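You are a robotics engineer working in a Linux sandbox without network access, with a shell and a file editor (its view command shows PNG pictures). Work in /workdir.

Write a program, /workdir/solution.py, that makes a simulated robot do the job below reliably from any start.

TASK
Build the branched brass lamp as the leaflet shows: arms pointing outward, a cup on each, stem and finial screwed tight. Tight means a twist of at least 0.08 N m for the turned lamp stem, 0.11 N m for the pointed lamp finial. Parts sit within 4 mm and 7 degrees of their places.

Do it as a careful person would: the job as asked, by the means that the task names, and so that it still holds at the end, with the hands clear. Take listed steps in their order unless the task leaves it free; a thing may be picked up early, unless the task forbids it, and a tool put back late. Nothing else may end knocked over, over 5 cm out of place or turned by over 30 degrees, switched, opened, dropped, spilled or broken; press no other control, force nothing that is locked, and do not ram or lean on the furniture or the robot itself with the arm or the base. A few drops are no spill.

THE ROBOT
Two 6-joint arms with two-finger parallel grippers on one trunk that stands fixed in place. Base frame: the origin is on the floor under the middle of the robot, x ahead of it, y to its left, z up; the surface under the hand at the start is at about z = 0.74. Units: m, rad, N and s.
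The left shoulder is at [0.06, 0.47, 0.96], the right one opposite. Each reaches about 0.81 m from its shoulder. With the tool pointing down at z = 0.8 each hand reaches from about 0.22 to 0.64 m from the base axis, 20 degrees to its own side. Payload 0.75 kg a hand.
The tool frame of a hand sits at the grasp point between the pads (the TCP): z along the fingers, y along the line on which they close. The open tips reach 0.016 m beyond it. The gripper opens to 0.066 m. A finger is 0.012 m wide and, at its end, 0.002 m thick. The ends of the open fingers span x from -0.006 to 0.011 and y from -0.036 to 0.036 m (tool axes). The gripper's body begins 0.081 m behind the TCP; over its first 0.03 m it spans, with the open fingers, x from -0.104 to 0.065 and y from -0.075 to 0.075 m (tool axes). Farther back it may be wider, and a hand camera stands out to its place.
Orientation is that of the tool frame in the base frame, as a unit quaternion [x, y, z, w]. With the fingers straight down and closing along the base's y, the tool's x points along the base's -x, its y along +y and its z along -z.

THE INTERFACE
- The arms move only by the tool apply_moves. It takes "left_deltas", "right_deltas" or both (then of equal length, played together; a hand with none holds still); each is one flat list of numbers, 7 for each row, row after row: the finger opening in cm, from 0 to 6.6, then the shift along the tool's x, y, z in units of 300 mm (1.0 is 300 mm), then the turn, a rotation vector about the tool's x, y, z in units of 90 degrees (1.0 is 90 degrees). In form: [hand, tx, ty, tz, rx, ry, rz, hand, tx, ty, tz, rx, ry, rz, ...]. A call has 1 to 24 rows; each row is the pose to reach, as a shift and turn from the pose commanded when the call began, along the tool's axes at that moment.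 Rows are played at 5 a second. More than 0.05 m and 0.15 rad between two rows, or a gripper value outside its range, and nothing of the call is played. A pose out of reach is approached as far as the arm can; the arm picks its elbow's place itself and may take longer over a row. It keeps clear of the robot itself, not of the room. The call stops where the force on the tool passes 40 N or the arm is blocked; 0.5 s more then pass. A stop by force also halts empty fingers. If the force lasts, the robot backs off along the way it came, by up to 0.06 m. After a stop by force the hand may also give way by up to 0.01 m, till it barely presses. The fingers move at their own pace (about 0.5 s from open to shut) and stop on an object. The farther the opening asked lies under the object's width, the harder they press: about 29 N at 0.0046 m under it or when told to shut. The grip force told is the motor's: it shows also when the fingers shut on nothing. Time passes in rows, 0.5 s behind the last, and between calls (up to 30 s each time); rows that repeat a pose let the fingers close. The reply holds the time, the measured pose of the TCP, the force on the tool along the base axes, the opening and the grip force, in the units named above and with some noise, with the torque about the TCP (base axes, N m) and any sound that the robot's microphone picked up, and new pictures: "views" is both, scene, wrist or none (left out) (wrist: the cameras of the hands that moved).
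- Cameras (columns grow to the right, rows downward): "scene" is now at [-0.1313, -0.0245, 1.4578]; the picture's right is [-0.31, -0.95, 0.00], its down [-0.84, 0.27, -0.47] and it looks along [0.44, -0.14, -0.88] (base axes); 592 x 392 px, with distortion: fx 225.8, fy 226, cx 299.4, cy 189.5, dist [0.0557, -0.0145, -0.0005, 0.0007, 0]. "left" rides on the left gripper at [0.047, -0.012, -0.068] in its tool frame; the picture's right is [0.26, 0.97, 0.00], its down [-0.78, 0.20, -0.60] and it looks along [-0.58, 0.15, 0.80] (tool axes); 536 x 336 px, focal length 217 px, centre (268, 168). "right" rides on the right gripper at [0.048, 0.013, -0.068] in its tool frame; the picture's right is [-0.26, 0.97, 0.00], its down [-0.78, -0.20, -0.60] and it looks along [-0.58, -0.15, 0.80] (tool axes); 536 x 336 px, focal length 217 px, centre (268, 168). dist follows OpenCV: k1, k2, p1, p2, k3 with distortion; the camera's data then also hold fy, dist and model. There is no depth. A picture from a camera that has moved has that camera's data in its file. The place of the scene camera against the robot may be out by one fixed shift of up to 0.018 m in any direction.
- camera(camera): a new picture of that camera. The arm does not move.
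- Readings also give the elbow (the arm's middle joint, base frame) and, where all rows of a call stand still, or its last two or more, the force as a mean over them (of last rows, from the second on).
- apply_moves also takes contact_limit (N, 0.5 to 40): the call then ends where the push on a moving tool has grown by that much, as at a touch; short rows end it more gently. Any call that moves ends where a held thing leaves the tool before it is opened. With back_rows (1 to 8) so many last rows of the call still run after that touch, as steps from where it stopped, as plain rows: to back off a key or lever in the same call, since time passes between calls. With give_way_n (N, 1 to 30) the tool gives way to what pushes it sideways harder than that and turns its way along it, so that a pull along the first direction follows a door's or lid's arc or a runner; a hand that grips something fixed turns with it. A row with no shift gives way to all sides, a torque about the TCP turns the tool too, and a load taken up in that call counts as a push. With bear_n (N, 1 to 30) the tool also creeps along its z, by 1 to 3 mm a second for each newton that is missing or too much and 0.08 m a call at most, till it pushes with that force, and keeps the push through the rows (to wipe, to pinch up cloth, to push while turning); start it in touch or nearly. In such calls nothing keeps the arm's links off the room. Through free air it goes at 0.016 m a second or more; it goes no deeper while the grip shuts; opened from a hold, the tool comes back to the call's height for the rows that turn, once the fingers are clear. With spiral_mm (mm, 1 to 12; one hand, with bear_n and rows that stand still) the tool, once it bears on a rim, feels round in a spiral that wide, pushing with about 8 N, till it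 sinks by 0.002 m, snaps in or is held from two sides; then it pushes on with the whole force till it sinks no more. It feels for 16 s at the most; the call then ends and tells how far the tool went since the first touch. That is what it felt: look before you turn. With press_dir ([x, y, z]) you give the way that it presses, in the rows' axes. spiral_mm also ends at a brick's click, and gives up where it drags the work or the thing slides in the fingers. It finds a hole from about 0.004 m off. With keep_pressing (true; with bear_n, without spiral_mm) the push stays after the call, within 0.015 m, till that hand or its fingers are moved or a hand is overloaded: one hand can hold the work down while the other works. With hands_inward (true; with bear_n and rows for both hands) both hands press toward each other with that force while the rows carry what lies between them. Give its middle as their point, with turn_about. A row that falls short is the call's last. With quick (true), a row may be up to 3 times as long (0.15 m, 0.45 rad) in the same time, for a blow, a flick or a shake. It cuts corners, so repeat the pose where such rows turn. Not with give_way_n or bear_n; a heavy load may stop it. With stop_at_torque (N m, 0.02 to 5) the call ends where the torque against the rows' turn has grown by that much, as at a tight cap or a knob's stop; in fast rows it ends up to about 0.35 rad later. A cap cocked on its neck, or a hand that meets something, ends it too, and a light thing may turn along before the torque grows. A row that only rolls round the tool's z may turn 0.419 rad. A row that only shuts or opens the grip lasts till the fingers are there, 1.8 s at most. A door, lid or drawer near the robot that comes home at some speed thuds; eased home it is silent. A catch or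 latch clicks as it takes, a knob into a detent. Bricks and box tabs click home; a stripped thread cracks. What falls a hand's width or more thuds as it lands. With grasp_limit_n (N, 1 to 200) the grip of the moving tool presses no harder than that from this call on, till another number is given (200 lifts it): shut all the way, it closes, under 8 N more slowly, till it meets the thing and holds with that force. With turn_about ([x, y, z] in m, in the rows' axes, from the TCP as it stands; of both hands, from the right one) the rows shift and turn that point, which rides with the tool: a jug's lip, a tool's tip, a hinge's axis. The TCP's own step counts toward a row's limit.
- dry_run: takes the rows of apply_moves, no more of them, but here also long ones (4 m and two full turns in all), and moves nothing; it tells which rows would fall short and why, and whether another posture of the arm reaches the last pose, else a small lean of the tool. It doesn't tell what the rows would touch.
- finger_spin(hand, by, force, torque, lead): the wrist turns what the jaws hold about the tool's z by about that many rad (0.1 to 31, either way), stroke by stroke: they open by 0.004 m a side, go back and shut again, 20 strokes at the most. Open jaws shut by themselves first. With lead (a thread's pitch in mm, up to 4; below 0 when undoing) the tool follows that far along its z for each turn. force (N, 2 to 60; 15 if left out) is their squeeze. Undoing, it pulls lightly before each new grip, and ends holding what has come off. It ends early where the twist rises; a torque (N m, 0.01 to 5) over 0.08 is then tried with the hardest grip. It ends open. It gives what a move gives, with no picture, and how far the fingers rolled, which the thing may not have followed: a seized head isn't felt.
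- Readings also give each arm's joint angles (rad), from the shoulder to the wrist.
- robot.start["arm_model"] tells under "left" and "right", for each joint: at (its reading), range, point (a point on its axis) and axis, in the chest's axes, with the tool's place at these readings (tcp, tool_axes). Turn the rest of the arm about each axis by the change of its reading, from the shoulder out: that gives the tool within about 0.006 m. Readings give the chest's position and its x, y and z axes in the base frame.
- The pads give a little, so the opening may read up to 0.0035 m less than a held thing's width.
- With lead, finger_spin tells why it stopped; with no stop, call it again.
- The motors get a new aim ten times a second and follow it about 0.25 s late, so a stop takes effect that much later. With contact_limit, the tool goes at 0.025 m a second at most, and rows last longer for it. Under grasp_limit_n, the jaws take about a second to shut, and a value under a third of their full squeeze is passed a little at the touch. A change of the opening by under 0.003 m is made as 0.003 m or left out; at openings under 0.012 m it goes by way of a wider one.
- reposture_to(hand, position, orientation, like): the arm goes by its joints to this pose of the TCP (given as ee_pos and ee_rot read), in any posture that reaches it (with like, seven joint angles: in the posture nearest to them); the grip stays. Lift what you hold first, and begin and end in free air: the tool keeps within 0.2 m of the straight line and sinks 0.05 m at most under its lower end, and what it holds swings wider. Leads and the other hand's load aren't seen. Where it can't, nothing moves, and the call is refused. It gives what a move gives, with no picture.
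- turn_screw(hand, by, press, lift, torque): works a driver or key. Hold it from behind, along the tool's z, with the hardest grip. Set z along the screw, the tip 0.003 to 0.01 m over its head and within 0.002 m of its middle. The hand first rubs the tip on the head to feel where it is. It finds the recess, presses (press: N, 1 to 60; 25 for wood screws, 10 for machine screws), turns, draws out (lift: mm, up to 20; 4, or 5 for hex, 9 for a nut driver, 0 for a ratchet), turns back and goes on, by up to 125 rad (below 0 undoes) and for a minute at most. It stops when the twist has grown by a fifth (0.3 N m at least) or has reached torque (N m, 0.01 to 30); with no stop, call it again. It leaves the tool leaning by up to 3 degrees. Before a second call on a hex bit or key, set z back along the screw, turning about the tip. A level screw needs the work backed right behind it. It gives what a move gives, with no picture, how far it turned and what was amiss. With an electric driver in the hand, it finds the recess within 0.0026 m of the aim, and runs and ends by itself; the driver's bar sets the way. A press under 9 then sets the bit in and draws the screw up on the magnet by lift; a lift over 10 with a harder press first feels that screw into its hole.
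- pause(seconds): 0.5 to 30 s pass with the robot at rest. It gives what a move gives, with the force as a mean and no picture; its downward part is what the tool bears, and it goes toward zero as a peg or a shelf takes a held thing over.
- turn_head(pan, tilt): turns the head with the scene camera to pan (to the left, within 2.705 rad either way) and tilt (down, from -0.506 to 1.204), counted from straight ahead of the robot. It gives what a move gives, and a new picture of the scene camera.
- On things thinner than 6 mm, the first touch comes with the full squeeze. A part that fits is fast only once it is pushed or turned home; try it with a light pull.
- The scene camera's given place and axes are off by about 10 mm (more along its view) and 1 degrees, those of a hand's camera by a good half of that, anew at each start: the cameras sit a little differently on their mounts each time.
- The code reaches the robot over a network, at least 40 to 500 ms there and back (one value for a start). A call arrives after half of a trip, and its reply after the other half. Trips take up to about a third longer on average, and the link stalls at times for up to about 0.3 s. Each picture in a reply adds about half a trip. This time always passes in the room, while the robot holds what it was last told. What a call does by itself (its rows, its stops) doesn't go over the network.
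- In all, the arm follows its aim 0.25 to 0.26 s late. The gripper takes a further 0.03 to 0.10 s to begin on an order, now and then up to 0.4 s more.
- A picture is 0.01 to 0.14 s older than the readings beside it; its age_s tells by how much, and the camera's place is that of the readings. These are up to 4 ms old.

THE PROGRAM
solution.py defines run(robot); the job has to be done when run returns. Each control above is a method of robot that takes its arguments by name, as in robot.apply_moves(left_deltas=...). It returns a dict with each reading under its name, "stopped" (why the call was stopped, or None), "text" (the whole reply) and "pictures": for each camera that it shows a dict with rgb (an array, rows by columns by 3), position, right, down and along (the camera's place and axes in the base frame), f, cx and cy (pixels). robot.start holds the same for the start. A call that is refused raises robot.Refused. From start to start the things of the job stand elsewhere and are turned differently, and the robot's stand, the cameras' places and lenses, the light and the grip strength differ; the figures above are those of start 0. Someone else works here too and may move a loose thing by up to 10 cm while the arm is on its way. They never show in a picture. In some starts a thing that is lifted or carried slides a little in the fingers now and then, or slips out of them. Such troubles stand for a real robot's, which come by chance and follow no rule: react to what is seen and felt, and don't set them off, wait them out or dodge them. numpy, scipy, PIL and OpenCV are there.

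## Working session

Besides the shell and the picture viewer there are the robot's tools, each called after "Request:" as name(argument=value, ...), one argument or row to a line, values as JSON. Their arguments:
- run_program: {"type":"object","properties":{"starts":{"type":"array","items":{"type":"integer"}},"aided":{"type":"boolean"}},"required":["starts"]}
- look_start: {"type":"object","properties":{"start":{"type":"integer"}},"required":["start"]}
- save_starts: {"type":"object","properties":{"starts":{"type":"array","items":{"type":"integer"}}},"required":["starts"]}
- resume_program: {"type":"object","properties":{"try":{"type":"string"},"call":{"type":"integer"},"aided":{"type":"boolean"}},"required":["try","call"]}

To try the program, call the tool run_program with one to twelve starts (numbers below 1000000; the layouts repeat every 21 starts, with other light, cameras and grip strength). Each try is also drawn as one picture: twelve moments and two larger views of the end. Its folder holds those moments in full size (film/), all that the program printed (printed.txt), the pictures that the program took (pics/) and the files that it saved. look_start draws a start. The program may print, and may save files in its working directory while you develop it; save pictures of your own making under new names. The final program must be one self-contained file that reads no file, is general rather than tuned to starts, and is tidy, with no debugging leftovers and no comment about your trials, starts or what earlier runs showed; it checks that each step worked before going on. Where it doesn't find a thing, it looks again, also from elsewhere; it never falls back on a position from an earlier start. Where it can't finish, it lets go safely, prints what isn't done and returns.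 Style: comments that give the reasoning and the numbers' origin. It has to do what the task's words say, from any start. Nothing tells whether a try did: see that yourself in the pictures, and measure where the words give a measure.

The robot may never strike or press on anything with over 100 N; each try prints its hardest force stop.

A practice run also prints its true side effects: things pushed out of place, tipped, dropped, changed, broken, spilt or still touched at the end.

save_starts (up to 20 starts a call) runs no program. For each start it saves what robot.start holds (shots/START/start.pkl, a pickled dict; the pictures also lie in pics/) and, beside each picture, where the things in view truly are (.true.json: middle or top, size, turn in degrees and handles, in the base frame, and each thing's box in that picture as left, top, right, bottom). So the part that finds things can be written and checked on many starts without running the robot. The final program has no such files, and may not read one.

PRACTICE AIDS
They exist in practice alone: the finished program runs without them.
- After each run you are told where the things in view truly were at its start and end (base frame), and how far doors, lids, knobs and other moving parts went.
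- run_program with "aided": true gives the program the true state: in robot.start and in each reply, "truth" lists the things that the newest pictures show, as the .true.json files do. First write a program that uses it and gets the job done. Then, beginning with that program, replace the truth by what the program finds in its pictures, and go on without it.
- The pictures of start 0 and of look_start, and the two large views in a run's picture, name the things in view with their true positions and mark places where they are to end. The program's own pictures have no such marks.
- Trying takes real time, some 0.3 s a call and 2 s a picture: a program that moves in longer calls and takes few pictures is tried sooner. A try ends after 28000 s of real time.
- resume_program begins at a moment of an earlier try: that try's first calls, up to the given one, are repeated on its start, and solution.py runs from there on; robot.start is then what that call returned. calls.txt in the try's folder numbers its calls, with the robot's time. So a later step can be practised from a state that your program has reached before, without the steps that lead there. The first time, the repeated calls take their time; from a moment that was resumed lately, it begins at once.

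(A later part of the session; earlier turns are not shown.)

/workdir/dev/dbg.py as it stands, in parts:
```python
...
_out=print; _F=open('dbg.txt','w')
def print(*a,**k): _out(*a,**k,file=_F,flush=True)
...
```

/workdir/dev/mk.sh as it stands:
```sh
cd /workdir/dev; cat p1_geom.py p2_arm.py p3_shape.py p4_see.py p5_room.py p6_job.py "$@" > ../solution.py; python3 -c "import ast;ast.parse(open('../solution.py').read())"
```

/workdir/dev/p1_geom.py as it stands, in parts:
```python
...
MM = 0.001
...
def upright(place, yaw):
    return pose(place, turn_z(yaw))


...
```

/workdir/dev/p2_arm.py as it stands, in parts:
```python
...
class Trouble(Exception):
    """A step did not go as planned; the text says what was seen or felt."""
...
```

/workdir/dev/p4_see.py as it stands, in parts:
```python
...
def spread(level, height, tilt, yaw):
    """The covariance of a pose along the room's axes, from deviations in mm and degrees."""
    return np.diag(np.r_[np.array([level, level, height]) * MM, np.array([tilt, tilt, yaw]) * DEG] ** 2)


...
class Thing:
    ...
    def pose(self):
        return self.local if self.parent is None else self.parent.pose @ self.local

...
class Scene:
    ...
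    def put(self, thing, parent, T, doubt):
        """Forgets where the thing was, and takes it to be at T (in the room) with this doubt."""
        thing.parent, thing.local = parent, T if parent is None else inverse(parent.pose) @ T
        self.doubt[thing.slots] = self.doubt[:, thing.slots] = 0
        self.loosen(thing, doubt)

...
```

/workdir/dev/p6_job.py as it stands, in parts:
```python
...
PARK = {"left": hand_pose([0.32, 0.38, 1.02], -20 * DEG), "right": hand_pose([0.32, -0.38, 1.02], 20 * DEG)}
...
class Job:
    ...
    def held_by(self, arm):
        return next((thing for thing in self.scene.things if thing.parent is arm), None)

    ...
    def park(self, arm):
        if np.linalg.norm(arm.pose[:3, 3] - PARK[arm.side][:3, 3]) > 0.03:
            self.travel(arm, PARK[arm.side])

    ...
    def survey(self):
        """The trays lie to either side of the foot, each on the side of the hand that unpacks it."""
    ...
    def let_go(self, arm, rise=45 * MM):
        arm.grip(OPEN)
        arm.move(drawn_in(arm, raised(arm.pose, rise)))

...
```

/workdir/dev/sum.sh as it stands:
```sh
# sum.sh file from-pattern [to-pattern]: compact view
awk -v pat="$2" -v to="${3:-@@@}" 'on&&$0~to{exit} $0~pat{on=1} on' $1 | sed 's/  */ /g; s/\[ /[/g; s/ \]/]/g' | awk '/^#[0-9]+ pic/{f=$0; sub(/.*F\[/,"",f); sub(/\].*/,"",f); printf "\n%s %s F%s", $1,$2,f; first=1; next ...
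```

```bash
cd /workdir/dev; cat p6_job.py
```

```text
# ----------------------------------------------------------------------------
# The job
# ----------------------------------------------------------------------------

class Part(Thing):
    """`anchor` is the point of it that comes to `pad` (tool frame) between the fingers, where it is `width` wide.
    The hand may look along any of `spins` and lean by any of `leans` about the line on which it closes.
    It goes on `base` at `seat`, and first meets its peg or socket `entry` above that."""

    def __init__(self, name, shape, anchor, width, spins, leans, pad=(0, 0, 0), base=None, seat=None, entry=0, tight=None):
        super().__init__(name, shape)
        self.width, self.base, self.seat, self.entry, self.tight = width * MM, base, seat, entry * MM, tight
        self.anchor = np.array(anchor) * MM
        self.grips = [(hand_pose(self.anchor, spin * DEG, lean * DEG) @ pose(-np.array(pad) * MM), abs(lean))
                      for spin in spins for lean in leans]

    @property
    def goal(self):
        return self.base.pose @ self.seat

    @property
    def astray(self):
        """Where its lowest point is, from where that should end."""
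        lowest = UP * self.shape.low[2]
        return carry(self.pose, lowest) - carry(self.goal, lowest)


ALL_ROUND = range(0, 360, 15)
THREAD_PITCH = 1.25 * MM

# Upright hands reach 0.58 m from their shoulders, so only near the robot's middle can both work on the lamp.
# With a socket toward the left shoulder, no arm hangs over the robot's platform or needs a roll that the wrist lacks.
SITE = upright([0.282, 0.012, TABLE], 130 * DEG)
PLATFORM_EDGE, PLATFORM_TOP = 0.19, 0.83
PARK = {"left": hand_pose([0.32, 0.38, 1.02], -20 * DEG), "right": hand_pose([0.32, -0.38, 1.02], 20 * DEG)}


def spaced(xs, ys, yaws, rest):
    """The pose `rest`, turned by each yaw and brought to each x and y."""
    poses = np.repeat([[upright([0, 0, 0], yaw) @ rest for yaw in yaws]], len(xs) * len(ys), 0)
    poses[:, :, :2, 3] += np.reshape(np.meshgrid(xs, ys), (2, -1)).T[:, None]
    return poses.reshape(-1, 4, 4)


def misfit(T, goal):
    """How far a pose is from its goal: sideways, upward, and in tilt."""
    shift = T[:3, 3] - goal[:3, 3]
    return np.hypot(*shift[:2]), shift[2], np.linalg.norm(np.cross(T[:3, 2], goal[:3, 2]))


class Job:
    def __init__(self, robot):
        self.link = Link(robot)
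        self.left, self.right = Arm(self.link, "left"), Arm(self.link, "right")
        small, wide = (0, 6, -6, 12, -12, 20, -20, 30, -30), (0, 8, -8, 15, -15, 22, -22, 30, -30, 40, -40)
        self.foot = Part("foot", FOOT, (0, 0, 82.5), 7.7, ALL_ROUND, wide, pad=(2.5, 0, 10))
        self.stem = Part("stem", STEM, (0, 0, 40), 25, ALL_ROUND, small,
                         base=self.foot, seat=pose(UP * HUB_TOP), entry=11, tight=0.08)
        self.dish = Part("dish", DISH, (0, 0, 25), 21.5, ALL_ROUND, small[:5],
                         base=self.stem, seat=pose(UP * SHOULDER_HEIGHT), entry=33)
        self.finial = Part("finial", FINIAL, (0, 0, 36), 23, ALL_ROUND, small,
                           base=self.stem, seat=pose(UP * (SHOULDER_HEIGHT + DISH_HEIGHT)), entry=11, tight=0.11)
        # An arm is held by its flat sides, with the camera over the pin and so away from the stem.
        self.branches = [Part(f"arm {k + 1}", ARM, (20, 0, 21), 10, (180,), (0,), base=self.foot, entry=19,
                              seat=upright(SOCKET_RADIUS * heading(k * 120 * DEG) + UP * HUB_TOP, k * 120 * DEG)) for k in range(3)]
        self.cups = [Part(f"cup {k + 1}", CUP, (0, 0, 36), 48, ALL_ROUND, small, base=branch, seat=pose(PIN), entry=10)
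                     for k, branch in enumerate(self.branches)]
        self.arm_tray = Part("arm tray", ARM_TRAY, (-5, 98, 10), 4, (0, 180), wide, pad=(2.5, 0, 13))
        self.stem_tray = Thing("stem tray", STEM_TRAY)
        self.parts = [self.stem, *self.branches, *self.cups, self.dish, self.finial]
        self.scene = Scene([self.left, self.right], [self.arm_tray, self.stem_tray, self.foot, *self.parts])
        self.packing = {  # where the kit's trays hold their parts (mm)
            self.arm_tray: [*[(p, (4, y, 27), 0) for p, y in zip(self.branches, (55, 0, -55))],
                            *[(p, (-60, y, 5), 0) for p, y in zip(self.cups, (62, 0, -62))]],
            self.stem_tray: [(self.stem, (58, 40, 5), 0), (self.finial, (58, -40, 5), 0), (self.dish, (-42, 0, 5), np.pi)]}
        self.leaflet = 0.6
        self.done = []

    # -- getting about --------------------------------------------------------

    def held_by(self, arm):
        return next((thing for thing in self.scene.things if thing.parent is arm), None)

    def room(self, arm, but=(), width=None, held=None, local=None):
        """Besides the things there are the robot's platform and the leaflet, which leans back by about 25 degrees."""
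        y, s = np.reshape(np.meshgrid(np.arange(-0.7, 0.5, 0.015), np.arange(0, 0.2, 0.015)), (2, -1))
        clouds = [np.c_[PLATFORM_EDGE - s, y, PLATFORM_TOP + 0 * s], np.c_[PLATFORM_EDGE + 0 * s, y, PLATFORM_TOP - s],
                  np.c_[self.leaflet + 0.55 * s, y, TABLE + 1.4 * s]]
        if held is None and self.held_by(arm):
            held, local = self.held_by(arm), self.held_by(arm).local
        clouds += [carry(t.pose, t.shape.cloud) for t in self.scene.known() if t is not held and t not in but]
        return Room(np.concatenate(clouds), arm.width if width is None else width, held and held.shape, local)

    def travel(self, arm, goal, but=()):
        arm.move(*best_route(arm, goal, self.room(arm, but)))

    def park(self, arm):
        if np.linalg.norm(arm.pose[:3, 3] - PARK[arm.side][:3, 3]) > 0.03:
            self.travel(arm, PARK[arm.side])

    def take_turn(self, arm):
        """One hand works at a time: near the other one, the robot leaves out moves."""
        self.park(self.left if arm is self.right else self.right)

    # -- looking --------------------------------------------------------------

    def look(self, arm, *things):
        """Takes a picture, and gives those of the things that it shows where they were expected."""
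        picture = self.scene.picture(arm)
        return [thing for thing in things if self.scene.check(arm, picture, thing)]

    def view(self, arm, target, distance, yaw):
        """Looks along yaw, with the target in the middle of the picture's half that the fingers leave free."""
        for lean in np.array([10, 20, 30, 40]) * DEG:
            T = hand_pose([0, 0, 0], yaw + SENSE[arm.side] * 15 * DEG, lean)  # the cameras squint outward by 15 degrees
            T[:3, 3] = target - carry(T @ arm.mount, distance * unit(np.array([0, -0.33, 1])))
            if arm.reaches(T):
                break
        self.travel(arm, drawn_in(arm, T))

    def resting_poses(self, thing, middle, reach):
        step = min(10 * MM, thing.shape.radius / 5)
        xs, ys = (c + np.arange(-reach, reach + MM, step) for c in middle[:2])
        if thing in self.packing:
            return spaced(xs, ys, np.arange(-48, 49, 8) * DEG, pose(UP * TABLE))
        return spaced(xs, ys, np.arange(0, thing.shape.period + 1e-3, 15 * DEG), pose(UP * (TABLE + (thing is not self.foot) * 2.5 * MM)))

    def find(self, arm, thing, near=None):
        """Searches for a thing from several sides; first for what it stood on, which may have been moved with it."""
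        near = thing.place if near is None else near
        outward = bearing(near - SHOULDER[arm.side])
        for yaw, more in ((outward / 3, 0), (outward, 0.03), (0, 0.1), (outward + 0.7, 0), (outward - 0.7, 0), (outward, 0.12)):
            self.view(arm, np.r_[near[:2], TABLE], 0.24 + thing.shape.radius + more, yaw)
            picture = self.scene.picture(arm)
            under = thing
            while isinstance(under.parent, Thing):
                under = under.parent
            for each in dict.fromkeys((under, thing)):
                found = each.local is not None and self.scene.check(arm, picture, each)
                if not found:
                    flat = each in self.packing or each is self.foot
                    found = self.scene.hunt(arm, picture, each, self.resting_poses(each, near, 0.22),
                                            spread(0, 0.3, 0.2, 0) if flat else spread(0, 3, 2, 0))
            if found:
                return
        raise Trouble(f"the {thing.name} can't be found")

    def calibrate(self, arm):
        """The fingers show how the camera sits; the foot, seen from three sides, shows the arm's errors."""
        self.take_turn(arm)
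        self.scene.picture(arm, calibrate=True)
        self.find(arm, self.foot, self.foot.place if self.foot.local is not None else np.array([0.48, -0.1, TABLE]))
        outward = bearing(self.foot.place - SHOULDER[arm.side])
        for yaw, distance in ((outward - SENSE[arm.side] * 0.7, 0.27), (outward, 0.23)):
            self.view(arm, self.foot.place + 30 * MM * UP, distance, yaw)
            if not self.look(arm, self.foot):
                self.find(arm, self.foot)

    def survey(self):
        """The trays lie to either side of the foot, each on the side of the hand that unpacks it."""
        for arm in (self.left, self.right):
            self.park(arm)
        for arm, tray in ((self.right, self.stem_tray), (self.left, self.arm_tray)):
            self.calibrate(arm)
            self.find(arm, tray, self.foot.place + [0.02, -SENSE[arm.side] * 0.22, 0])
            for part, place, yaw in self.packing[tray]:
                self.scene.put(part, tray, tray.pose @ upright(np.array(place) * MM, yaw), spread(2, 0.5, 1, 2))
            self.view(arm, tray.place, 0.27, SENSE[arm.side] * 30 * DEG)
            self.look(arm, tray, *[part for part, _, _ in self.packing[tray]])
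        self.leaflet = 20 * MM + max(carry(tray.pose, tray.shape.cloud)[:, 0].max() for tray in self.packing)

    # -- taking hold ----------------------------------------------------------

    def choose_grip(self, arm, part, goals, opening=OPEN, lift=45 * MM):
        """The hand's pose on the part and the best of the part's goals: within reach and clear of things
        at both ends, with as little lean and wrist roll as can be."""
        here, choices = self.room(arm, [part], opening), []
        for grip, lean in part.grips:
            T = part.pose @ grip
            if arm.reaches(T, raised(T, lift)):
                choices.append((lean + 2 * abs(arm.joints_for(T)[5]), grip))
        best = None
        for cost, grip in sorted(choices, key=lambda choice: choice[0]):
            if best and cost > best[0]:
                break
            gap = here.at(part.pose @ grip)
            end = gap > 0 and self.choose_end(arm, part, grip, goals, opening)
            if end and (not best or cost + crowding(gap) + end[0] < best[0]):
                best = cost + crowding(gap) + end[0], grip, end[1]
        if best is None:
            raise Trouble(f"the {arm.side} hand has no way to take the {part.name}")
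        return best[1:]

    def choose_end(self, arm, part, grip, goals, opening=OPEN):
        room, best = self.room(arm, [part], opening), None
        room.bodies = room.bodies[:1]
        ends = [(2 * abs(arm.joints_for(goal @ grip)[5]), goal) for goal in goals
                if arm.reaches(goal @ grip, raised(goal @ grip, part.entry + 12 * MM), bend=0.4)]
        for cost, goal in sorted(ends, key=lambda end: end[0]):
            if best and cost > best[0]:
                break
            gap = room.at(goal @ grip)
            if gap > 0 and (not best or cost + crowding(gap) < best[0]):
                best = cost + crowding(gap), goal
        return best

    def seats(self, part):
        """The part's seat, and for a round one all its turns."""
        return [part.goal @ upright([0, 0, 0], a * DEG) for a in (ALL_ROUND if part.shape is not ARM else [0])]

    def grasp(self, arm, part, goals, opening=OPEN):
        """Closes the fingers on the part, looking at it from ever closer. Gives the goal that suits the grip."""
        for _ in range(4):
            grip, goal = self.choose_grip(arm, part, goals, opening)
            if arm.opening != OPEN:
                arm.grip(OPEN)
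            self.travel(arm, drawn_in(arm, raised(part.pose @ grip, 55 * MM)))
            self.scene.loosen(part, spread(1.5, 0.5, 0.5, 2))
            if part in self.look(arm, *filter(None, [part.parent, part])) and arm.reaches(part.pose @ grip, bend=0.3):
                break
            self.find(arm, part)
        else:
            raise Trouble(f"the {part.name} isn't where it is looked for")
        arm.opening = opening
        self.close_on(arm, part, lambda: part.pose @ grip)
        return goal

    def close_on(self, arm, part, aim):
        for _ in range(3):
            arm.settle(aim())
            if part not in self.look(arm, part):
                raise Trouble(f"the {part.name} isn't between the fingers")
            miss = abs(untwist(inverse(aim()) @ arm.pose))
            if miss[1] < 1 * MM and miss[:3].max() < 2 * MM and miss[3:].max() < 1.5 * DEG:
                break
        arm.grip(0)
        if not self.holds(arm, part):
            raise Trouble(f"the fingers closed to {arm.width / MM:.1f} mm on the {part.name}")

    @staticmethod
    def holds(arm, part):
        """The pads give, so the opening reads up to 3.5 mm less than the width."""
        return max(1.5 * MM, part.width - 5 * MM) < arm.width < part.width + 2.5 * MM

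    def let_go(self, arm, rise=45 * MM):
        arm.grip(OPEN)
        arm.move(drawn_in(arm, raised(arm.pose, rise)))

    # -- moving the foot and the tray -----------------------------------------

    def shift(self, arm, thing, goals, opening, lifted):
        """Takes a thing along the table to one of the goals, and looks where it has got to."""
        goal = self.grasp(arm, thing, goals, opening)
        start, grip = thing.pose, inverse(thing.pose) @ arm.pose
        try:
            if lifted:
                # The soft joints sag by some 25 mm under the foot; each move makes up for most of the last one's sag.
                for _ in range(5):
                    arm.move(raised(start @ grip, 9 * MM), step=4 * MM)
                    if arm.pose[2, 3] > (start @ grip)[2, 3] + 5 * MM:
                        break
                corner = pose([goal[0, 3], start[1, 3], TABLE], start[:3, :3])
                arm.move(*[raised(T @ grip, 7 * MM) for T in (corner, goal)], step=12 * MM)
                for _ in range(3):
                    arm.move(raised(goal @ grip, -2 * MM), step=3 * MM)
            else:
                arm.move(goal @ grip, step=8 * MM)
                arm.move(goal @ grip)
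        finally:
            now = arm.pose @ inverse(grip)
            self.scene.put(thing, None, upright([*now[:2, 3], TABLE], bearing(now[:3, 0])), spread(6, 0.3, 0.2, 7))
            arm.grip(opening)
            arm.move(drawn_in(arm, raised(arm.pose, 50 * MM)))
            arm.grip(OPEN)
        self.find(arm, thing)

    def place_foot(self):
        """Brings the foot to the site; its three sockets are alike, so the nearest third of a turn will do."""
        for _ in range(4):
            yaw = wrap(bearing(self.foot.pose[:3, 0]) - bearing(SITE[:3, 0]), FOOT.period)
            if misfit(self.foot.pose, SITE)[0] < 9 * MM and abs(yaw) < 20 * DEG:
                return
            self.take_turn(self.right)
            goal = upright(SITE[:3, 3], bearing(self.foot.pose[:3, 0]) - yaw)
            self.shift(self.right, self.foot, [goal], OPEN, lifted=True)
        raise Trouble("the foot doesn't get to where both hands reach it")

    def in_reach(self, tray_pose, margin):
        """Whether the left hand could lift the arms out with the tray at this pose, and `margin` farther off."""
        away = pose(unit((tray_pose[:3, 3] - SHOULDER["left"]) * [1, 1, 0]) * margin)
        return all(self.left.reaches(raised(away @ tray_pose @ part.local @ part.grips[0][0], 45 * MM))
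                   for part in self.branches if part.parent is self.arm_tray)

    def fetch_tray(self):
        """An arm can only go into its socket from an upright hand. Where that doesn't reach, the tray is drawn nearer."""
        for _ in range(4):
            if self.in_reach(self.arm_tray.pose, 0):
                return
            x, y = self.arm_tray.place[:2]
            goals = (upright([max(min(x, 0.47), x - 0.25 * by), y + by, TABLE], 3 * DEG) for by in np.arange(0.02, 0.35, 0.01))
            goal = next((T for T in goals if self.in_reach(T, 12 * MM)), None)
            if goal is None:
                break
            self.take_turn(self.left)
            self.shift(self.left, self.arm_tray, [goal], 20 * MM, lifted=False)
        raise Trouble("the arms can't be brought within reach")

    def return_tray(self, home):
        """Pushes the tray back; it stops up to 15 mm short and beyond, to pass clear of the lamp's foot."""
        goal = pose([np.clip(0.505 - home[0, 3], 0, 0.012), 0.012, 0]) @ home
        for _ in range(4):
            if misfit(self.arm_tray.pose, home)[0] < 32 * MM and abs(wrap(bearing(self.arm_tray.pose[:3, 0]) - bearing(home[:3, 0]))) < 18 * DEG:
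                return
            self.take_turn(self.left)
            self.shift(self.left, self.arm_tray, [goal], 20 * MM, lifted=False)
        raise Trouble("the arm tray isn't back in its place")

    # -- putting parts together -----------------------------------------------

    def lamp(self):
        return [self.foot] + [part for part in self.done if part.shape in (STEM, ARM)]

    def pick(self, arm, part):
        self.grasp(arm, part, self.seats(part))
        # The pads centre the part between them, and square an arm, whose sides are flat.
        axes = inverse(arm.pose) @ part.pose
        squared_up = turn(np.cross(axes[:3, 1], [0, np.sign(axes[1, 1]), 0])) if part.shape is ARM else np.eye(3)
        local = pose(axes=squared_up) @ axes
        local[1, 3] -= carry(local, part.anchor)[1]
        self.scene.put(part, arm, arm.pose @ local, spread(0, 0, 0, 0))
        self.loosen_held(arm, part, 1.5, 3, 0.25, 0.4 if part.shape is ARM else 2.5)
        arm.move(raised(arm.pose, 28 * MM), step=5 * MM)
        self.look_at_held(arm, part)

    def loosen_held(self, arm, part, slide, swing, aside, skew):
        """A held part slides along the pads and swings about the line on which they close (mm, degrees);
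        it can hardly move aside or askew."""
        doubt = np.diag(np.r_[np.array([slide, aside, slide]) * MM, np.array([skew, swing, skew]) * DEG] ** 2)
        lever = adjoint(pose(carry(arm.pose, [0, 0, 10 * MM]) - part.place, arm.pose[:3, :3]))
        self.scene.loosen(part, lever @ doubt @ lever.T)

    def look_at_held(self, arm, part, *others):
        """A held part may slide at any time, so its pose in the hand is found afresh in each picture."""
        if not self.holds(arm, part):
            raise Trouble(f"the {part.name} has slipped out of the fingers")
        picture = self.scene.picture(arm)
        skew = 0.05 if part.shape is ARM else 0.3
        for doubt in ((0.5, 1.5, 0.03, skew), (4, 9, 0.3, 5 * skew), (8, 20, 0.5, 10 * skew)):
            self.loosen_held(arm, part, *doubt)
            if self.scene.check(arm, picture, part):
                return [thing for thing in others if self.scene.check(arm, picture, thing)]
        raise Trouble(f"the {part.name} isn't seen in the hand")

    def insert(self, arm, part):
        """Lines the held part up over its seat and lowers it; tells how far above its seat it stopped."""
        end = self.choose_end(arm, part, inverse(part.local), self.seats(part))
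        if not end:
            raise Trouble(f"the {part.name} is held so that it can't be brought to its seat")
        spin = inverse(part.goal) @ end[1]

        def over(height):
            return raised(part.goal @ spin, height) @ inverse(part.local)

        # The held part hides its seat, so the lamp is first looked at from beside, on the camera's side.
        beside = over(part.entry + 30 * MM)
        beside = drawn_in(arm, pose(beside[:3, 1] * SENSE[arm.side] * (part.shape.radius + 20 * MM)) @ beside)
        self.travel(arm, beside)
        if self.foot not in self.look_at_held(arm, part, *self.lamp()):
            raise Trouble("the lamp isn't where it was")
        self.travel(arm, drawn_in(arm, over(part.entry + 15 * MM)))
        self.look_at_held(arm, part, *self.lamp())
        for k in range(9):
            # Should the pictures be a little wrong, later tries aim at points round the middle.
            aim = 0.8 * MM * heading(k * 135 * DEG) * (k > 1)
            for _ in range(3):
                arm.settle(pose(aim) @ over(part.entry + 3 * MM), rise=9 * MM, within=0.7 * MM, tries=3)
                self.look_at_held(arm, part, *self.lamp())
                if np.hypot(*(part.astray - aim)[:2]) < 0.9 * MM and misfit(part.pose, part.goal)[2] < 1.5 * DEG:
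                    break
            if self.lower(arm, part, part.entry - 3.5 * MM, 1.7 * MM, aim):
                self.lower(arm, part, 0, 4 * MM)
                return part.astray[2]
            arm.move(raised(arm.pose, 8 * MM), step=3 * MM)
        raise Trouble(f"the {part.name} doesn't go onto its seat")

    def lower(self, arm, part, height, step, aim=np.zeros(3)):
        """Lowers the held part to a height over its seat. Gives up where it stays 3 mm behind: that is a push
        of about 2.5 N, under which an arm begins to swing in the fingers."""
        meant = part.astray[2]
        while part.astray[2] > height:
            arm.creep(np.r_[0.7 * (aim - part.astray)[:2], -step])
            self.look_at_held(arm, part, *self.lamp())
            meant = min(meant - step, part.astray[2])
            if part.astray[2] > meant + 3 * MM:
                return False
        return True

    def inspect(self, arm, part):
        """Finds a part's pose on the lamp afresh; gives how far it is from its seat."""
        self.scene.put(part, part.base, part.pose, spread(2, 3, 3, 4))
        if part not in self.look(arm, *self.lamp(), part):
            self.find(arm, part)
        return misfit(part.pose, part.goal)

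    def mount(self, arm, part):
        self.take_turn(arm)
        self.pick(arm, part)
        self.insert(arm, part)
        self.scene.put(part, part.base, part.pose, spread(1, 1, 1, 1))
        self.let_go(arm)
        self.inspect(arm, part)
        if part.tight:
            self.screw(arm, part)
        self.done.append(part)

    def twist_felt(self, arm):
        return self.link.call("pause", seconds=0.5)[arm.side + "_wrist_torque"][2]

    def screw(self, arm, part):
        """Turns the part in strokes of nearly a whole turn, each from a fresh, centred grip."""
        def wound_back():
            T = hand_pose(carry(part.pose, part.grips[0][0][:3, 3]), 0)
            return T @ pose(axes=turn_z(-2.8 - SENSE[arm.side] * (backward(arm.side, T)[5] - arm.offset[5])))

        self.travel(arm, drawn_in(arm, raised(wound_back(), 30 * MM)), but=[part])
        for _ in range(12):
            self.close_on(arm, part, wound_back)
            start, tight = arm.reading[5], False
            if arm.roll(5.3, 0.225, THREAD_PITCH, stop_at_torque=0.15):
                tight = self.tighten(arm, part)
            turned_by = abs(arm.reading[5] - start)
            arm.grip(OPEN)
            arm.roll(-turned_by, 0.4)
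            self.scene.loosen(part, spread(0.3, 1, 0.5, 0))
            self.scene.loosen(self.foot, spread(1, 0, 0, 5 if tight else 1))
            self.look(arm, *self.lamp(), part)
            if tight:
                arm.move(drawn_in(arm, raised(arm.pose, 45 * MM)))
                return
        raise Trouble(f"the {part.name} doesn't get tight")

    def tighten(self, arm, part):
        """Turns on in small steps. The twist rises slowly to a hard stop, where the foot turns along at about
        0.3 N m, which keeps the thread from being overdone. The wrist's own friction is about 0.05 N m."""
        beyond = 0
        while SENSE[arm.side] * arm.reading[5] < 2.92:
            arm.roll(0.045, 0.03)
            felt = self.twist_felt(arm) - 0.05
            beyond += felt > part.tight + 0.07
            if beyond >= 6 or felt > part.tight + 0.18:
                return True
        return False

    def build(self):
        self.survey()
        home = self.arm_tray.pose
        self.fetch_tray()
        self.place_foot()
        self.mount(self.right, self.stem)
        for part in self.branches + self.cups:
            self.mount(self.left, part)
        self.return_tray(home)
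        for part in (self.dish, self.finial):
            self.mount(self.right, part)
        self.park(self.right)


def crowding(gap):
    """What a narrow gap costs, in degrees of lean."""
    return 3 * max(0, 10 - gap / MM)


def run(robot):
    job = Job(robot)
    try:
        job.build()
    except Trouble as trouble:
        print("Not done:", trouble)
```

View /workdir/start0/pics/000_scene.png

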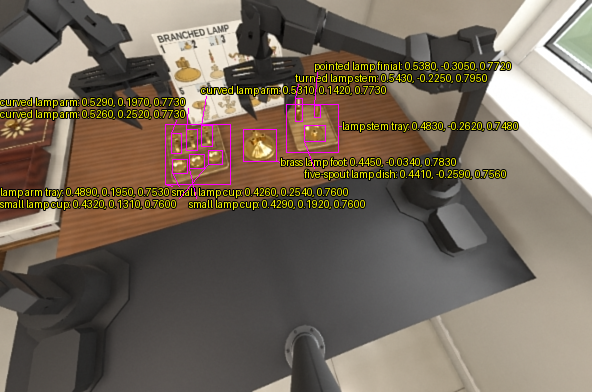

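```bash
cd /workdir; ls runs/028_start2 runs/028_start2/film shots | head -60; sh dev/sum.sh runs/028_start2/dbg.txt "pick arm 2" | head -90; cat dev/ov.py dev/rep.py
```

```text
runs/028_start2:
calls.txt
dbg.pkl
dbg.txt
film
film.png
pics
printed.txt
solution.py

runs/028_start2/film:
00_0s.png
01_26s.png
02_51s.png
03_78s.png
04_106s.png
05_141s.png
06_168s.png
07_216s.png
08_271s.png
09_343s.png
10_428s.png
11_520s.png

shots:
0
1
10
11
12
13
14
15
16
17
18
19
2
3
4
5
6
7
8
9

== #199 pick arm 2 cpu18
#202 pic57 F1.4, -0.7, 2.1 | arm tray ok m0.49 err[6.5 -7.4 0.5] tilt 0
#206 pic58 F1.2, 0.0, 1.3 | arm 2 ok m0.91 err[3.9 -7.5 -0.5] tilt 0
#209 pic59 F0.6, -1.0, -4.3 | arm 2 ok m0.90 err[4. -8.6 -0.6] tilt 0
== #209 insert arm 2 cpu19
#213 pic60 F-6.0, 10.8, -1.1 | arm 2 ok m0.90 err[-0.3 -2.3 -0.9] tilt 2 | stem NO m0.00 | arm 1 NO m0.00
#215 pic61 F0.2, -0.5, 1.6 | arm 2 ok m0.94 tilt 1 SEAT[0.7 -3. 32.4][0. 0.4 -0.4] | stem NO m0.00 | arm 1 NO m0.00
#219 pic62 F-0.1, 2.1, 1.4 | arm 2 ok m0.90 tilt 1 SEAT[0.6 0.1 20.7][-0.3 -0.2 -0.] | stem NO m0.00 | arm 1 NO m0.00
== #219 lower arm 2 cpu19
#221 pic63 F-1.0, 1.9, 1.1 | arm 2 ok m0.90 tilt 1 SEAT[0.4 0.2 20.5][-0.3 -0.3 -0.1] | stem NO m0.00 | arm 1 NO m0.00
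#223 pic64 F1.1, -2.0, 1.0 | arm 2 ok m0.92 tilt 0 SEAT[0.4 0.2 17.5][-0.3 -0.4 -0.2] | stem NO m0.00 | arm 1 NO m0.00
#225 pic65 F-0.1, 0.1, 0.2 | arm 2 ok m0.91 tilt 1 SEAT[0.1 0.4 15.6][-0.3 -0.5 -0.5] | stem NO m0.00 | arm 1 NO m0.00
== #225 lower arm 2 cpu20
#227 pic66 F-0.1, 0.0, 1.7 | arm 2 ok m0.91 tilt 1 SEAT[-0. 0.1 13.1][-0.3 -0.5 -0.6] | arm 1 NO m0.00
#229 pic67 F0.1, -1.6, 1.6 | arm 2 ok m0.92 tilt 1 SEAT[0.6 0.5 10.5][-0.1 -0.5 -0.5] | arm 1 NO m0.00
== #231 inspect arm 2 cpu20
#232 pic68 F0.0, -0.1, -3.7 | foot ok m0.93 err[1. -3.1 0.7] tilt 0 yaw-1
== #232 pick arm 3 cpu20
#236 pic69 F2.1, -0.6, 2.7 | arm tray ok m0.53 err[8.3 -7.6 0.5] tilt 0
#239 pic70 F2.2, -0.2, 1.2 | arm 3 ok m0.89 err[3.7 -8.7 0.1] tilt 0
 #241 apply_moves stopped in row 6 (left hand): the held thing left the tool; the comman stopped in row 6 (left hand): the held thing left the tool; t
Traceback (most recent call last):
 File "solution.py", line 1424, in g
 r=f(s,*a,**k)
 File "solution.py", line 1229, in pick
 arm.move(raised(arm.pose, 28 * MM), step=5 * MM)
 ~~~~~~~~^^^^^^^^^^^^^^^^^^^^^^^^^^^^^^^^^^^^^^^^
 File "solution.py", line 259, in move
 raise Trouble(f"the {self.side} arm was stopped: {stopped}")
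<run_path>.Trouble: the left arm was stopped: stopped in row 6 (left hand): the held thing left the tool; the commanded pose is now the measured one

offsets [1.9 0.3 -0.5 -2.4 -2.1 -5.2] [0.4 0.5 -0.4 -2.9 1.4 -2.] calls 241 pics 71 cpu21
from lib import *
# ov.py run cols size|0 idx...
def load(run):
    r,_,s=str(run).partition(":"); return pickle.load(open(glob.glob(f"/workdir/runs/{int(r):03d}_start{s or chr(42)}/dbg.pkl")[0],"rb"))
SH={'foot':FOOT,'stem':STEM,'dish':DISH,'finial':FINIAL,'arm':ARM,'cup':CUP,'arm tray':ARM_TRAY,'stem tray':STEM_TRAY}
def picture_of(D,i):
    p=D['pics'][i]; pic=Picture(D['log'][p['call']-1][2]['pictures'][p['side']]); pic.free=~pic.covered([(fingers_shape(p['width']),inverse(p['mount']))],4); return pic,p
if __name__=='__main__':
    D=load(sys.argv[1]); size=float(sys.argv[3]); ims=[]; idx=[int(a) for a in sys.argv[4:]]
    for i in idx:
        pic,p=picture_of(D,i); items=list({n:(SH[n.rstrip(' 123')],T) for n,T,ok in p['items']}.values()) or [(fingers_shape(p['width']),inverse(p['mount']))]
        ims.append(draw(pic,items,size if size>10 else None,scale=size))
    mont(ims,'/workdir/view/a.png',int(sys.argv[2]),1,labels=[str(i) for i in idx])
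# offline: feed logged pictures (given indices) with their readings into a fresh Scene
from ov import *
def fresh(run):
    D=load(run); j=Job(FakeRobot(D['start']))
    def at(i,calibrate=False):
        p=D['pics'][i]; o=D['log'][p['call']-1][2]; j.link.note(o); arm=getattr(j,p['side']); arm.snap=lambda:o['pictures'][p['side']]
        j.truth=o.get('truth'); return arm,j.scene.picture(arm,calibrate)
    return D,j,at
def err(j,t,key):
    c=carry(t.pose,t.shape.middle); x=min([x for x in j.truth if key in x['name']],key=lambda x:np.linalg.norm(c-x['centre']))
    return (c-x['centre'])*1e3, round(wrap(bearing(t.pose[:3,0])/DEG-x['yaw']-90,120))
if __name__=='__main__':
    D,j,at=fresh('27:2'); at(0,True); t=time.time()
    arm,p=at(3); print(j.scene.hunt(arm,p,j.foot,j.resting_poses(j.foot,[.48,-.1],.22),spread(0,.3,.2,0)),err(j,j.foot,'foot'),time.time()-t)
    for i in (4,5): arm,p=at(i); print(j.scene.check(arm,p,j.foot),err(j,j.foot,'foot'))
    arm,p=at(1); T=j.arm_tray; print(j.scene.hunt(arm,p,T,j.resting_poses(T,[.5,.2],.22),spread(0,.3,.2,0)),err(j,T,'arm tray'),time.time()-t)
    for i in (2,11,10,13): arm,p=at(i); print(j.scene.check(arm,p,T),err(j,T,'arm tray'))
    print(arm.offset/DEG)
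```

```bash
cd /workdir/dev; cat > e15.py <<'EOF'

def again(j,step,*a):
    for k in range(4):
        try:
            return step(*a)
        except Trouble as t:
            print('TROUBLE',t); _out('TROUBLE',t)
            for arm in (j.left,j.right):
                p=j.held_by(arm)
                if p is not None:
                    j.scene.put(p,None,p.pose,spread(5,15,5,5))
                if np.linalg.norm(arm.pose[:3,3]-PARK[arm.side][:3,3])>0.03:
                    j.let_go(arm)
                if p is not None:
                    for tray,L in j.packing.items():
                        for q,place,yaw in L:
                            if q is p: j.scene.put(p,tray,tray.pose@upright(np.array(place)*MM,yaw),spread(4,2,4,5))
    raise Trouble('gave up')
def main(j):
    j.survey(); home=j.arm_tray.pose
    again(j,j.fetch_tray); again(j,j.place_foot)
    again(j,j.mount,j.right,j.stem)
    for part in j.branches+j.cups:
        again(j,j.mount,j.left,part)
    again(j,j.return_tray,home)
    for part in (j.dish,j.finial):
        again(j,j.mount,j.right,part)
    j.park(j.right)
EOF
sed -i 's/self.scene.put(part, part.base, part.pose, spread(2, 3, 3, 4))/self.scene.put(part, part.base, raised(part.pose, 0 if part.tight else -part.astray[2]), spread(2, 3, 3, 4))/' p6_job.py
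sh mk.sh dbg.py e15.py
```

```text
(no output)
```

Request:
run_program(
  starts=[3,4,5],
  aided=true,
)

```text
start 3: the program ran to its end; ended at 144 s after 84 calls; force stops 1, the hardest at 40 N; side effects: none; picture: runs/029_start3/film.png
truly, at the start (base frame, m): brass lamp foot middle [0.536, -0.046, 0.783], turned -106.0 degrees; curved lamp arm middle [0.573, 0.255, 0.773], turned 6.0 degrees; small lamp cup middle [0.473, 0.252, 0.76], turned -84.0 degrees; curved lamp arm middle [0.578, 0.201, 0.773], turned 6.0 degrees; small lamp cup middle [0.479, 0.191, 0.76], turned -84.0 degrees; curved lamp arm middle [0.584, 0.146, 0.773], turned 6.0 degrees; small lamp cup middle [0.486, 0.129, 0.76], turned -84.0 degrees; five-spout lamp dish middle [0.504, -0.24, 0.756], turned -92.0 degrees; turned lamp stem middle [0.606, -0.204, 0.795], turned -92.0 degrees; pointed lamp finial middle [0.603, -0.284, 0.772], turned -92.0 degrees; lamp stem tray middle [0.546, -0.241, 0.748], turned -92.0 degrees; lamp arm tray middle [0.539, 0.197, 0.753], turned -84.0 degrees; branched lamp leaflet middle [0.805, -0.04, 0.873], turned -97.0 degrees
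truly, at the end (base frame, m): brass lamp foot middle [0.532, -0.053, 0.783], turned -109.0 degrees; curved lamp arm middle [0.563, 0.304, 0.773], turned 3.0 degrees; small lamp cup middle [0.464, 0.306, 0.76], turned -87.0 degrees; curved lamp arm middle [0.566, 0.249, 0.773], turned 3.0 degrees; small lamp cup middle [0.467, 0.245, 0.76], turned -87.0 degrees; curved lamp arm middle [0.568, 0.194, 0.773], turned 3.0 degrees; small lamp cup middle [0.469, 0.183, 0.76], turned -87.0 degrees; five-spout lamp dish middle [0.504, -0.24, 0.756], turned -92.0 degrees; turned lamp stem middle [0.606, -0.204, 0.795], turned -92.0 degrees; pointed lamp finial middle [0.603, -0.284, 0.772], turned -92.0 degrees; lamp stem tray middle [0.546, -0.241, 0.748], turned -92.0 degrees; branched lamp leaflet middle [0.805, -0.04, 0.873], turned -97.0 degrees; lamp arm tray middle [0.526, 0.248, 0.753], turned -87.0 degrees
TROUBLE the fingers closed to 28.4 mm on the foot
TROUBLE the fingers closed to 28.4 mm on the foot
TROUBLE the fingers closed to 28.4 mm on the foot
TROUBLE the right arm was stopped: stopped in row 3 (right hand): the force on the tool passed its limit at 40 N (the readings are from after the stop); the commanded pose is now the measured one
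Traceback (most recent call last):
  File "solution.py", line 1455, in again
    raise Trouble('gave up')
<run_path>.Trouble: gave up

start 4: the program ran to its end; ended at 1358 s after 626 calls; force stops 0; side effects: none; picture: runs/029_start4/film.png
truly, at the start (base frame, m): brass lamp foot middle [0.468, -0.182, 0.783], turned -77.0 degrees; curved lamp arm middle [0.518, 0.123, 0.773], turned 4.0 degrees; small lamp cup middle [0.419, 0.122, 0.76], turned -86.0 degrees; curved lamp arm middle [0.523, 0.068, 0.773], turned 4.0 degrees; small lamp cup middle [0.423, 0.061, 0.76], turned -86.0 degrees; curved lamp arm middle [0.527, 0.014, 0.773], turned 4.0 degrees; small lamp cup middle [0.428, 0.0, 0.76], turned -86.0 degrees; five-spout lamp dish middle [0.447, -0.407, 0.756], turned -91.0 degrees; turned lamp stem middle [0.548, -0.369, 0.795], turned -91.0 degrees; pointed lamp finial middle [0.546, -0.449, 0.772], turned -91.0 degrees; lamp arm tray middle [0.483, 0.066, 0.753], turned -86.0 degrees; lamp stem tray middle [0.489, -0.408, 0.748], turned -91.0 degrees; branched lamp leaflet middle [0.73, -0.158, 0.873], turned -86.0 degrees
truly, at the end (base frame, m): brass lamp foot middle [0.289, 0.014, 0.783], turned -82.0 degrees; curved lamp arm middle [0.347, 0.022, 0.821], turned 8.0 degrees; small lamp cup middle [0.375, 0.027, 0.849], turned -97.0 degrees; curved lamp arm middle [0.252, 0.06, 0.821], turned 128.0 degrees; small lamp cup middle [0.234, 0.082, 0.849], turned -113.0 degrees; curved lamp arm middle [0.267, -0.04, 0.821], turned -112.0 degrees; small lamp cup middle [0.257, -0.067, 0.849], turned -69.0 degrees; five-spout lamp dish middle [0.289, 0.014, 0.894], turned 74.0 degrees; turned lamp stem middle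 [0.289, 0.014, 0.866], turned -36.0 degrees; pointed lamp finial middle [0.289, 0.014, 0.94], turned -12.0 degrees; lamp stem tray middle [0.488, -0.408, 0.748], turned -91.0 degrees; rosewood cloth box middle [0.517, 0.665, 0.768], turned -90.0 degrees; lamp arm tray middle [0.495, 0.083, 0.753], turned -85.0 degrees
TROUBLE the right arm was stopped: stopped in row 15 (right hand): the held thing left the tool; the commanded pose is now the measured one
TROUBLE the dish has slipped out of the fingers
TROUBLE the finial doesn't go onto its seat
TROUBLE the right hand has no way to take the finial
TROUBLE the right hand has no way to take the finial
TROUBLE the right hand has no way to take the finial
Traceback (most recent call last):
  File "solution.py", line 1455, in again
    raise Trouble('gave up')
<run_path>.Trouble: gave up

start 5: the program ran to its end; ended at 1007 s after 471 calls; force stops 0; side effects: lamp dish is still touched; picture: runs/029_start5/film.png
truly, at the start (base frame, m): brass lamp foot middle [0.449, -0.22, 0.783], turned -69.0 degrees; curved lamp arm middle [0.535, 0.05, 0.773], turned -10.0 degrees; small lamp cup middle [0.438, 0.075, 0.76], turned -100.0 degrees; curved lamp arm middle [0.525, -0.004, 0.773], turned -10.0 degrees; small lamp cup middle [0.427, 0.014, 0.76], turned -100.0 degrees; curved lamp arm middle [0.515, -0.058, 0.773], turned -10.0 degrees; small lamp cup middle [0.416, -0.046, 0.76], turned -100.0 degrees; five-spout lamp dish middle [0.442, -0.467, 0.756], turned -66.0 degrees; turned lamp stem middle [0.517, -0.389, 0.795], turned -66.0 degrees; pointed lamp finial middle [0.55, -0.462, 0.772], turned -66.0 degrees; lamp arm tray middle [0.486, 0.003, 0.753], turned -100.0 degrees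; lamp stem tray middle [0.481, -0.449, 0.748], turned -66.0 degrees; branched lamp leaflet middle [0.752, -0.228, 0.873], turned -87.0 degrees
truly, at the end (base frame, m): brass lamp foot middle [0.282, 0.013, 0.783], turned -80.0 degrees; curved lamp arm middle [0.339, 0.023, 0.821], turned 10.0 degrees; small lamp cup middle [0.368, 0.029, 0.849], turned -91.0 degrees; curved lamp arm middle [0.245, 0.058, 0.821], turned 130.0 degrees; small lamp cup middle [0.225, 0.081, 0.849], turned -110.0 degrees; curved lamp arm middle [0.262, -0.042, 0.821], turned -110.0 degrees; small lamp cup middle [0.252, -0.069, 0.849], turned -49.0 degrees; five-spout lamp dish middle [0.282, 0.012, 0.894], turned -12.0 degrees; turned lamp stem middle [0.282, 0.013, 0.866], turned -5.0 degrees; lamp arm tray middle [0.491, 0.011, 0.753], turned -101.0 degrees; rosewood cloth box middle [0.517, 0.615, 0.768], turned -90.0 degrees
TROUBLE the dish isn't between the fingers
TROUBLE apply_moves was refused: row 1 steps farther than a row can; nothing moved
 call last):
  File "solution.py", line 161, in call
    raise Trouble(f"{name} was refused: {refusal}")
<run_path>.Trouble: apply_moves was refused: row 1 steps farther than a row can; nothing moved
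```

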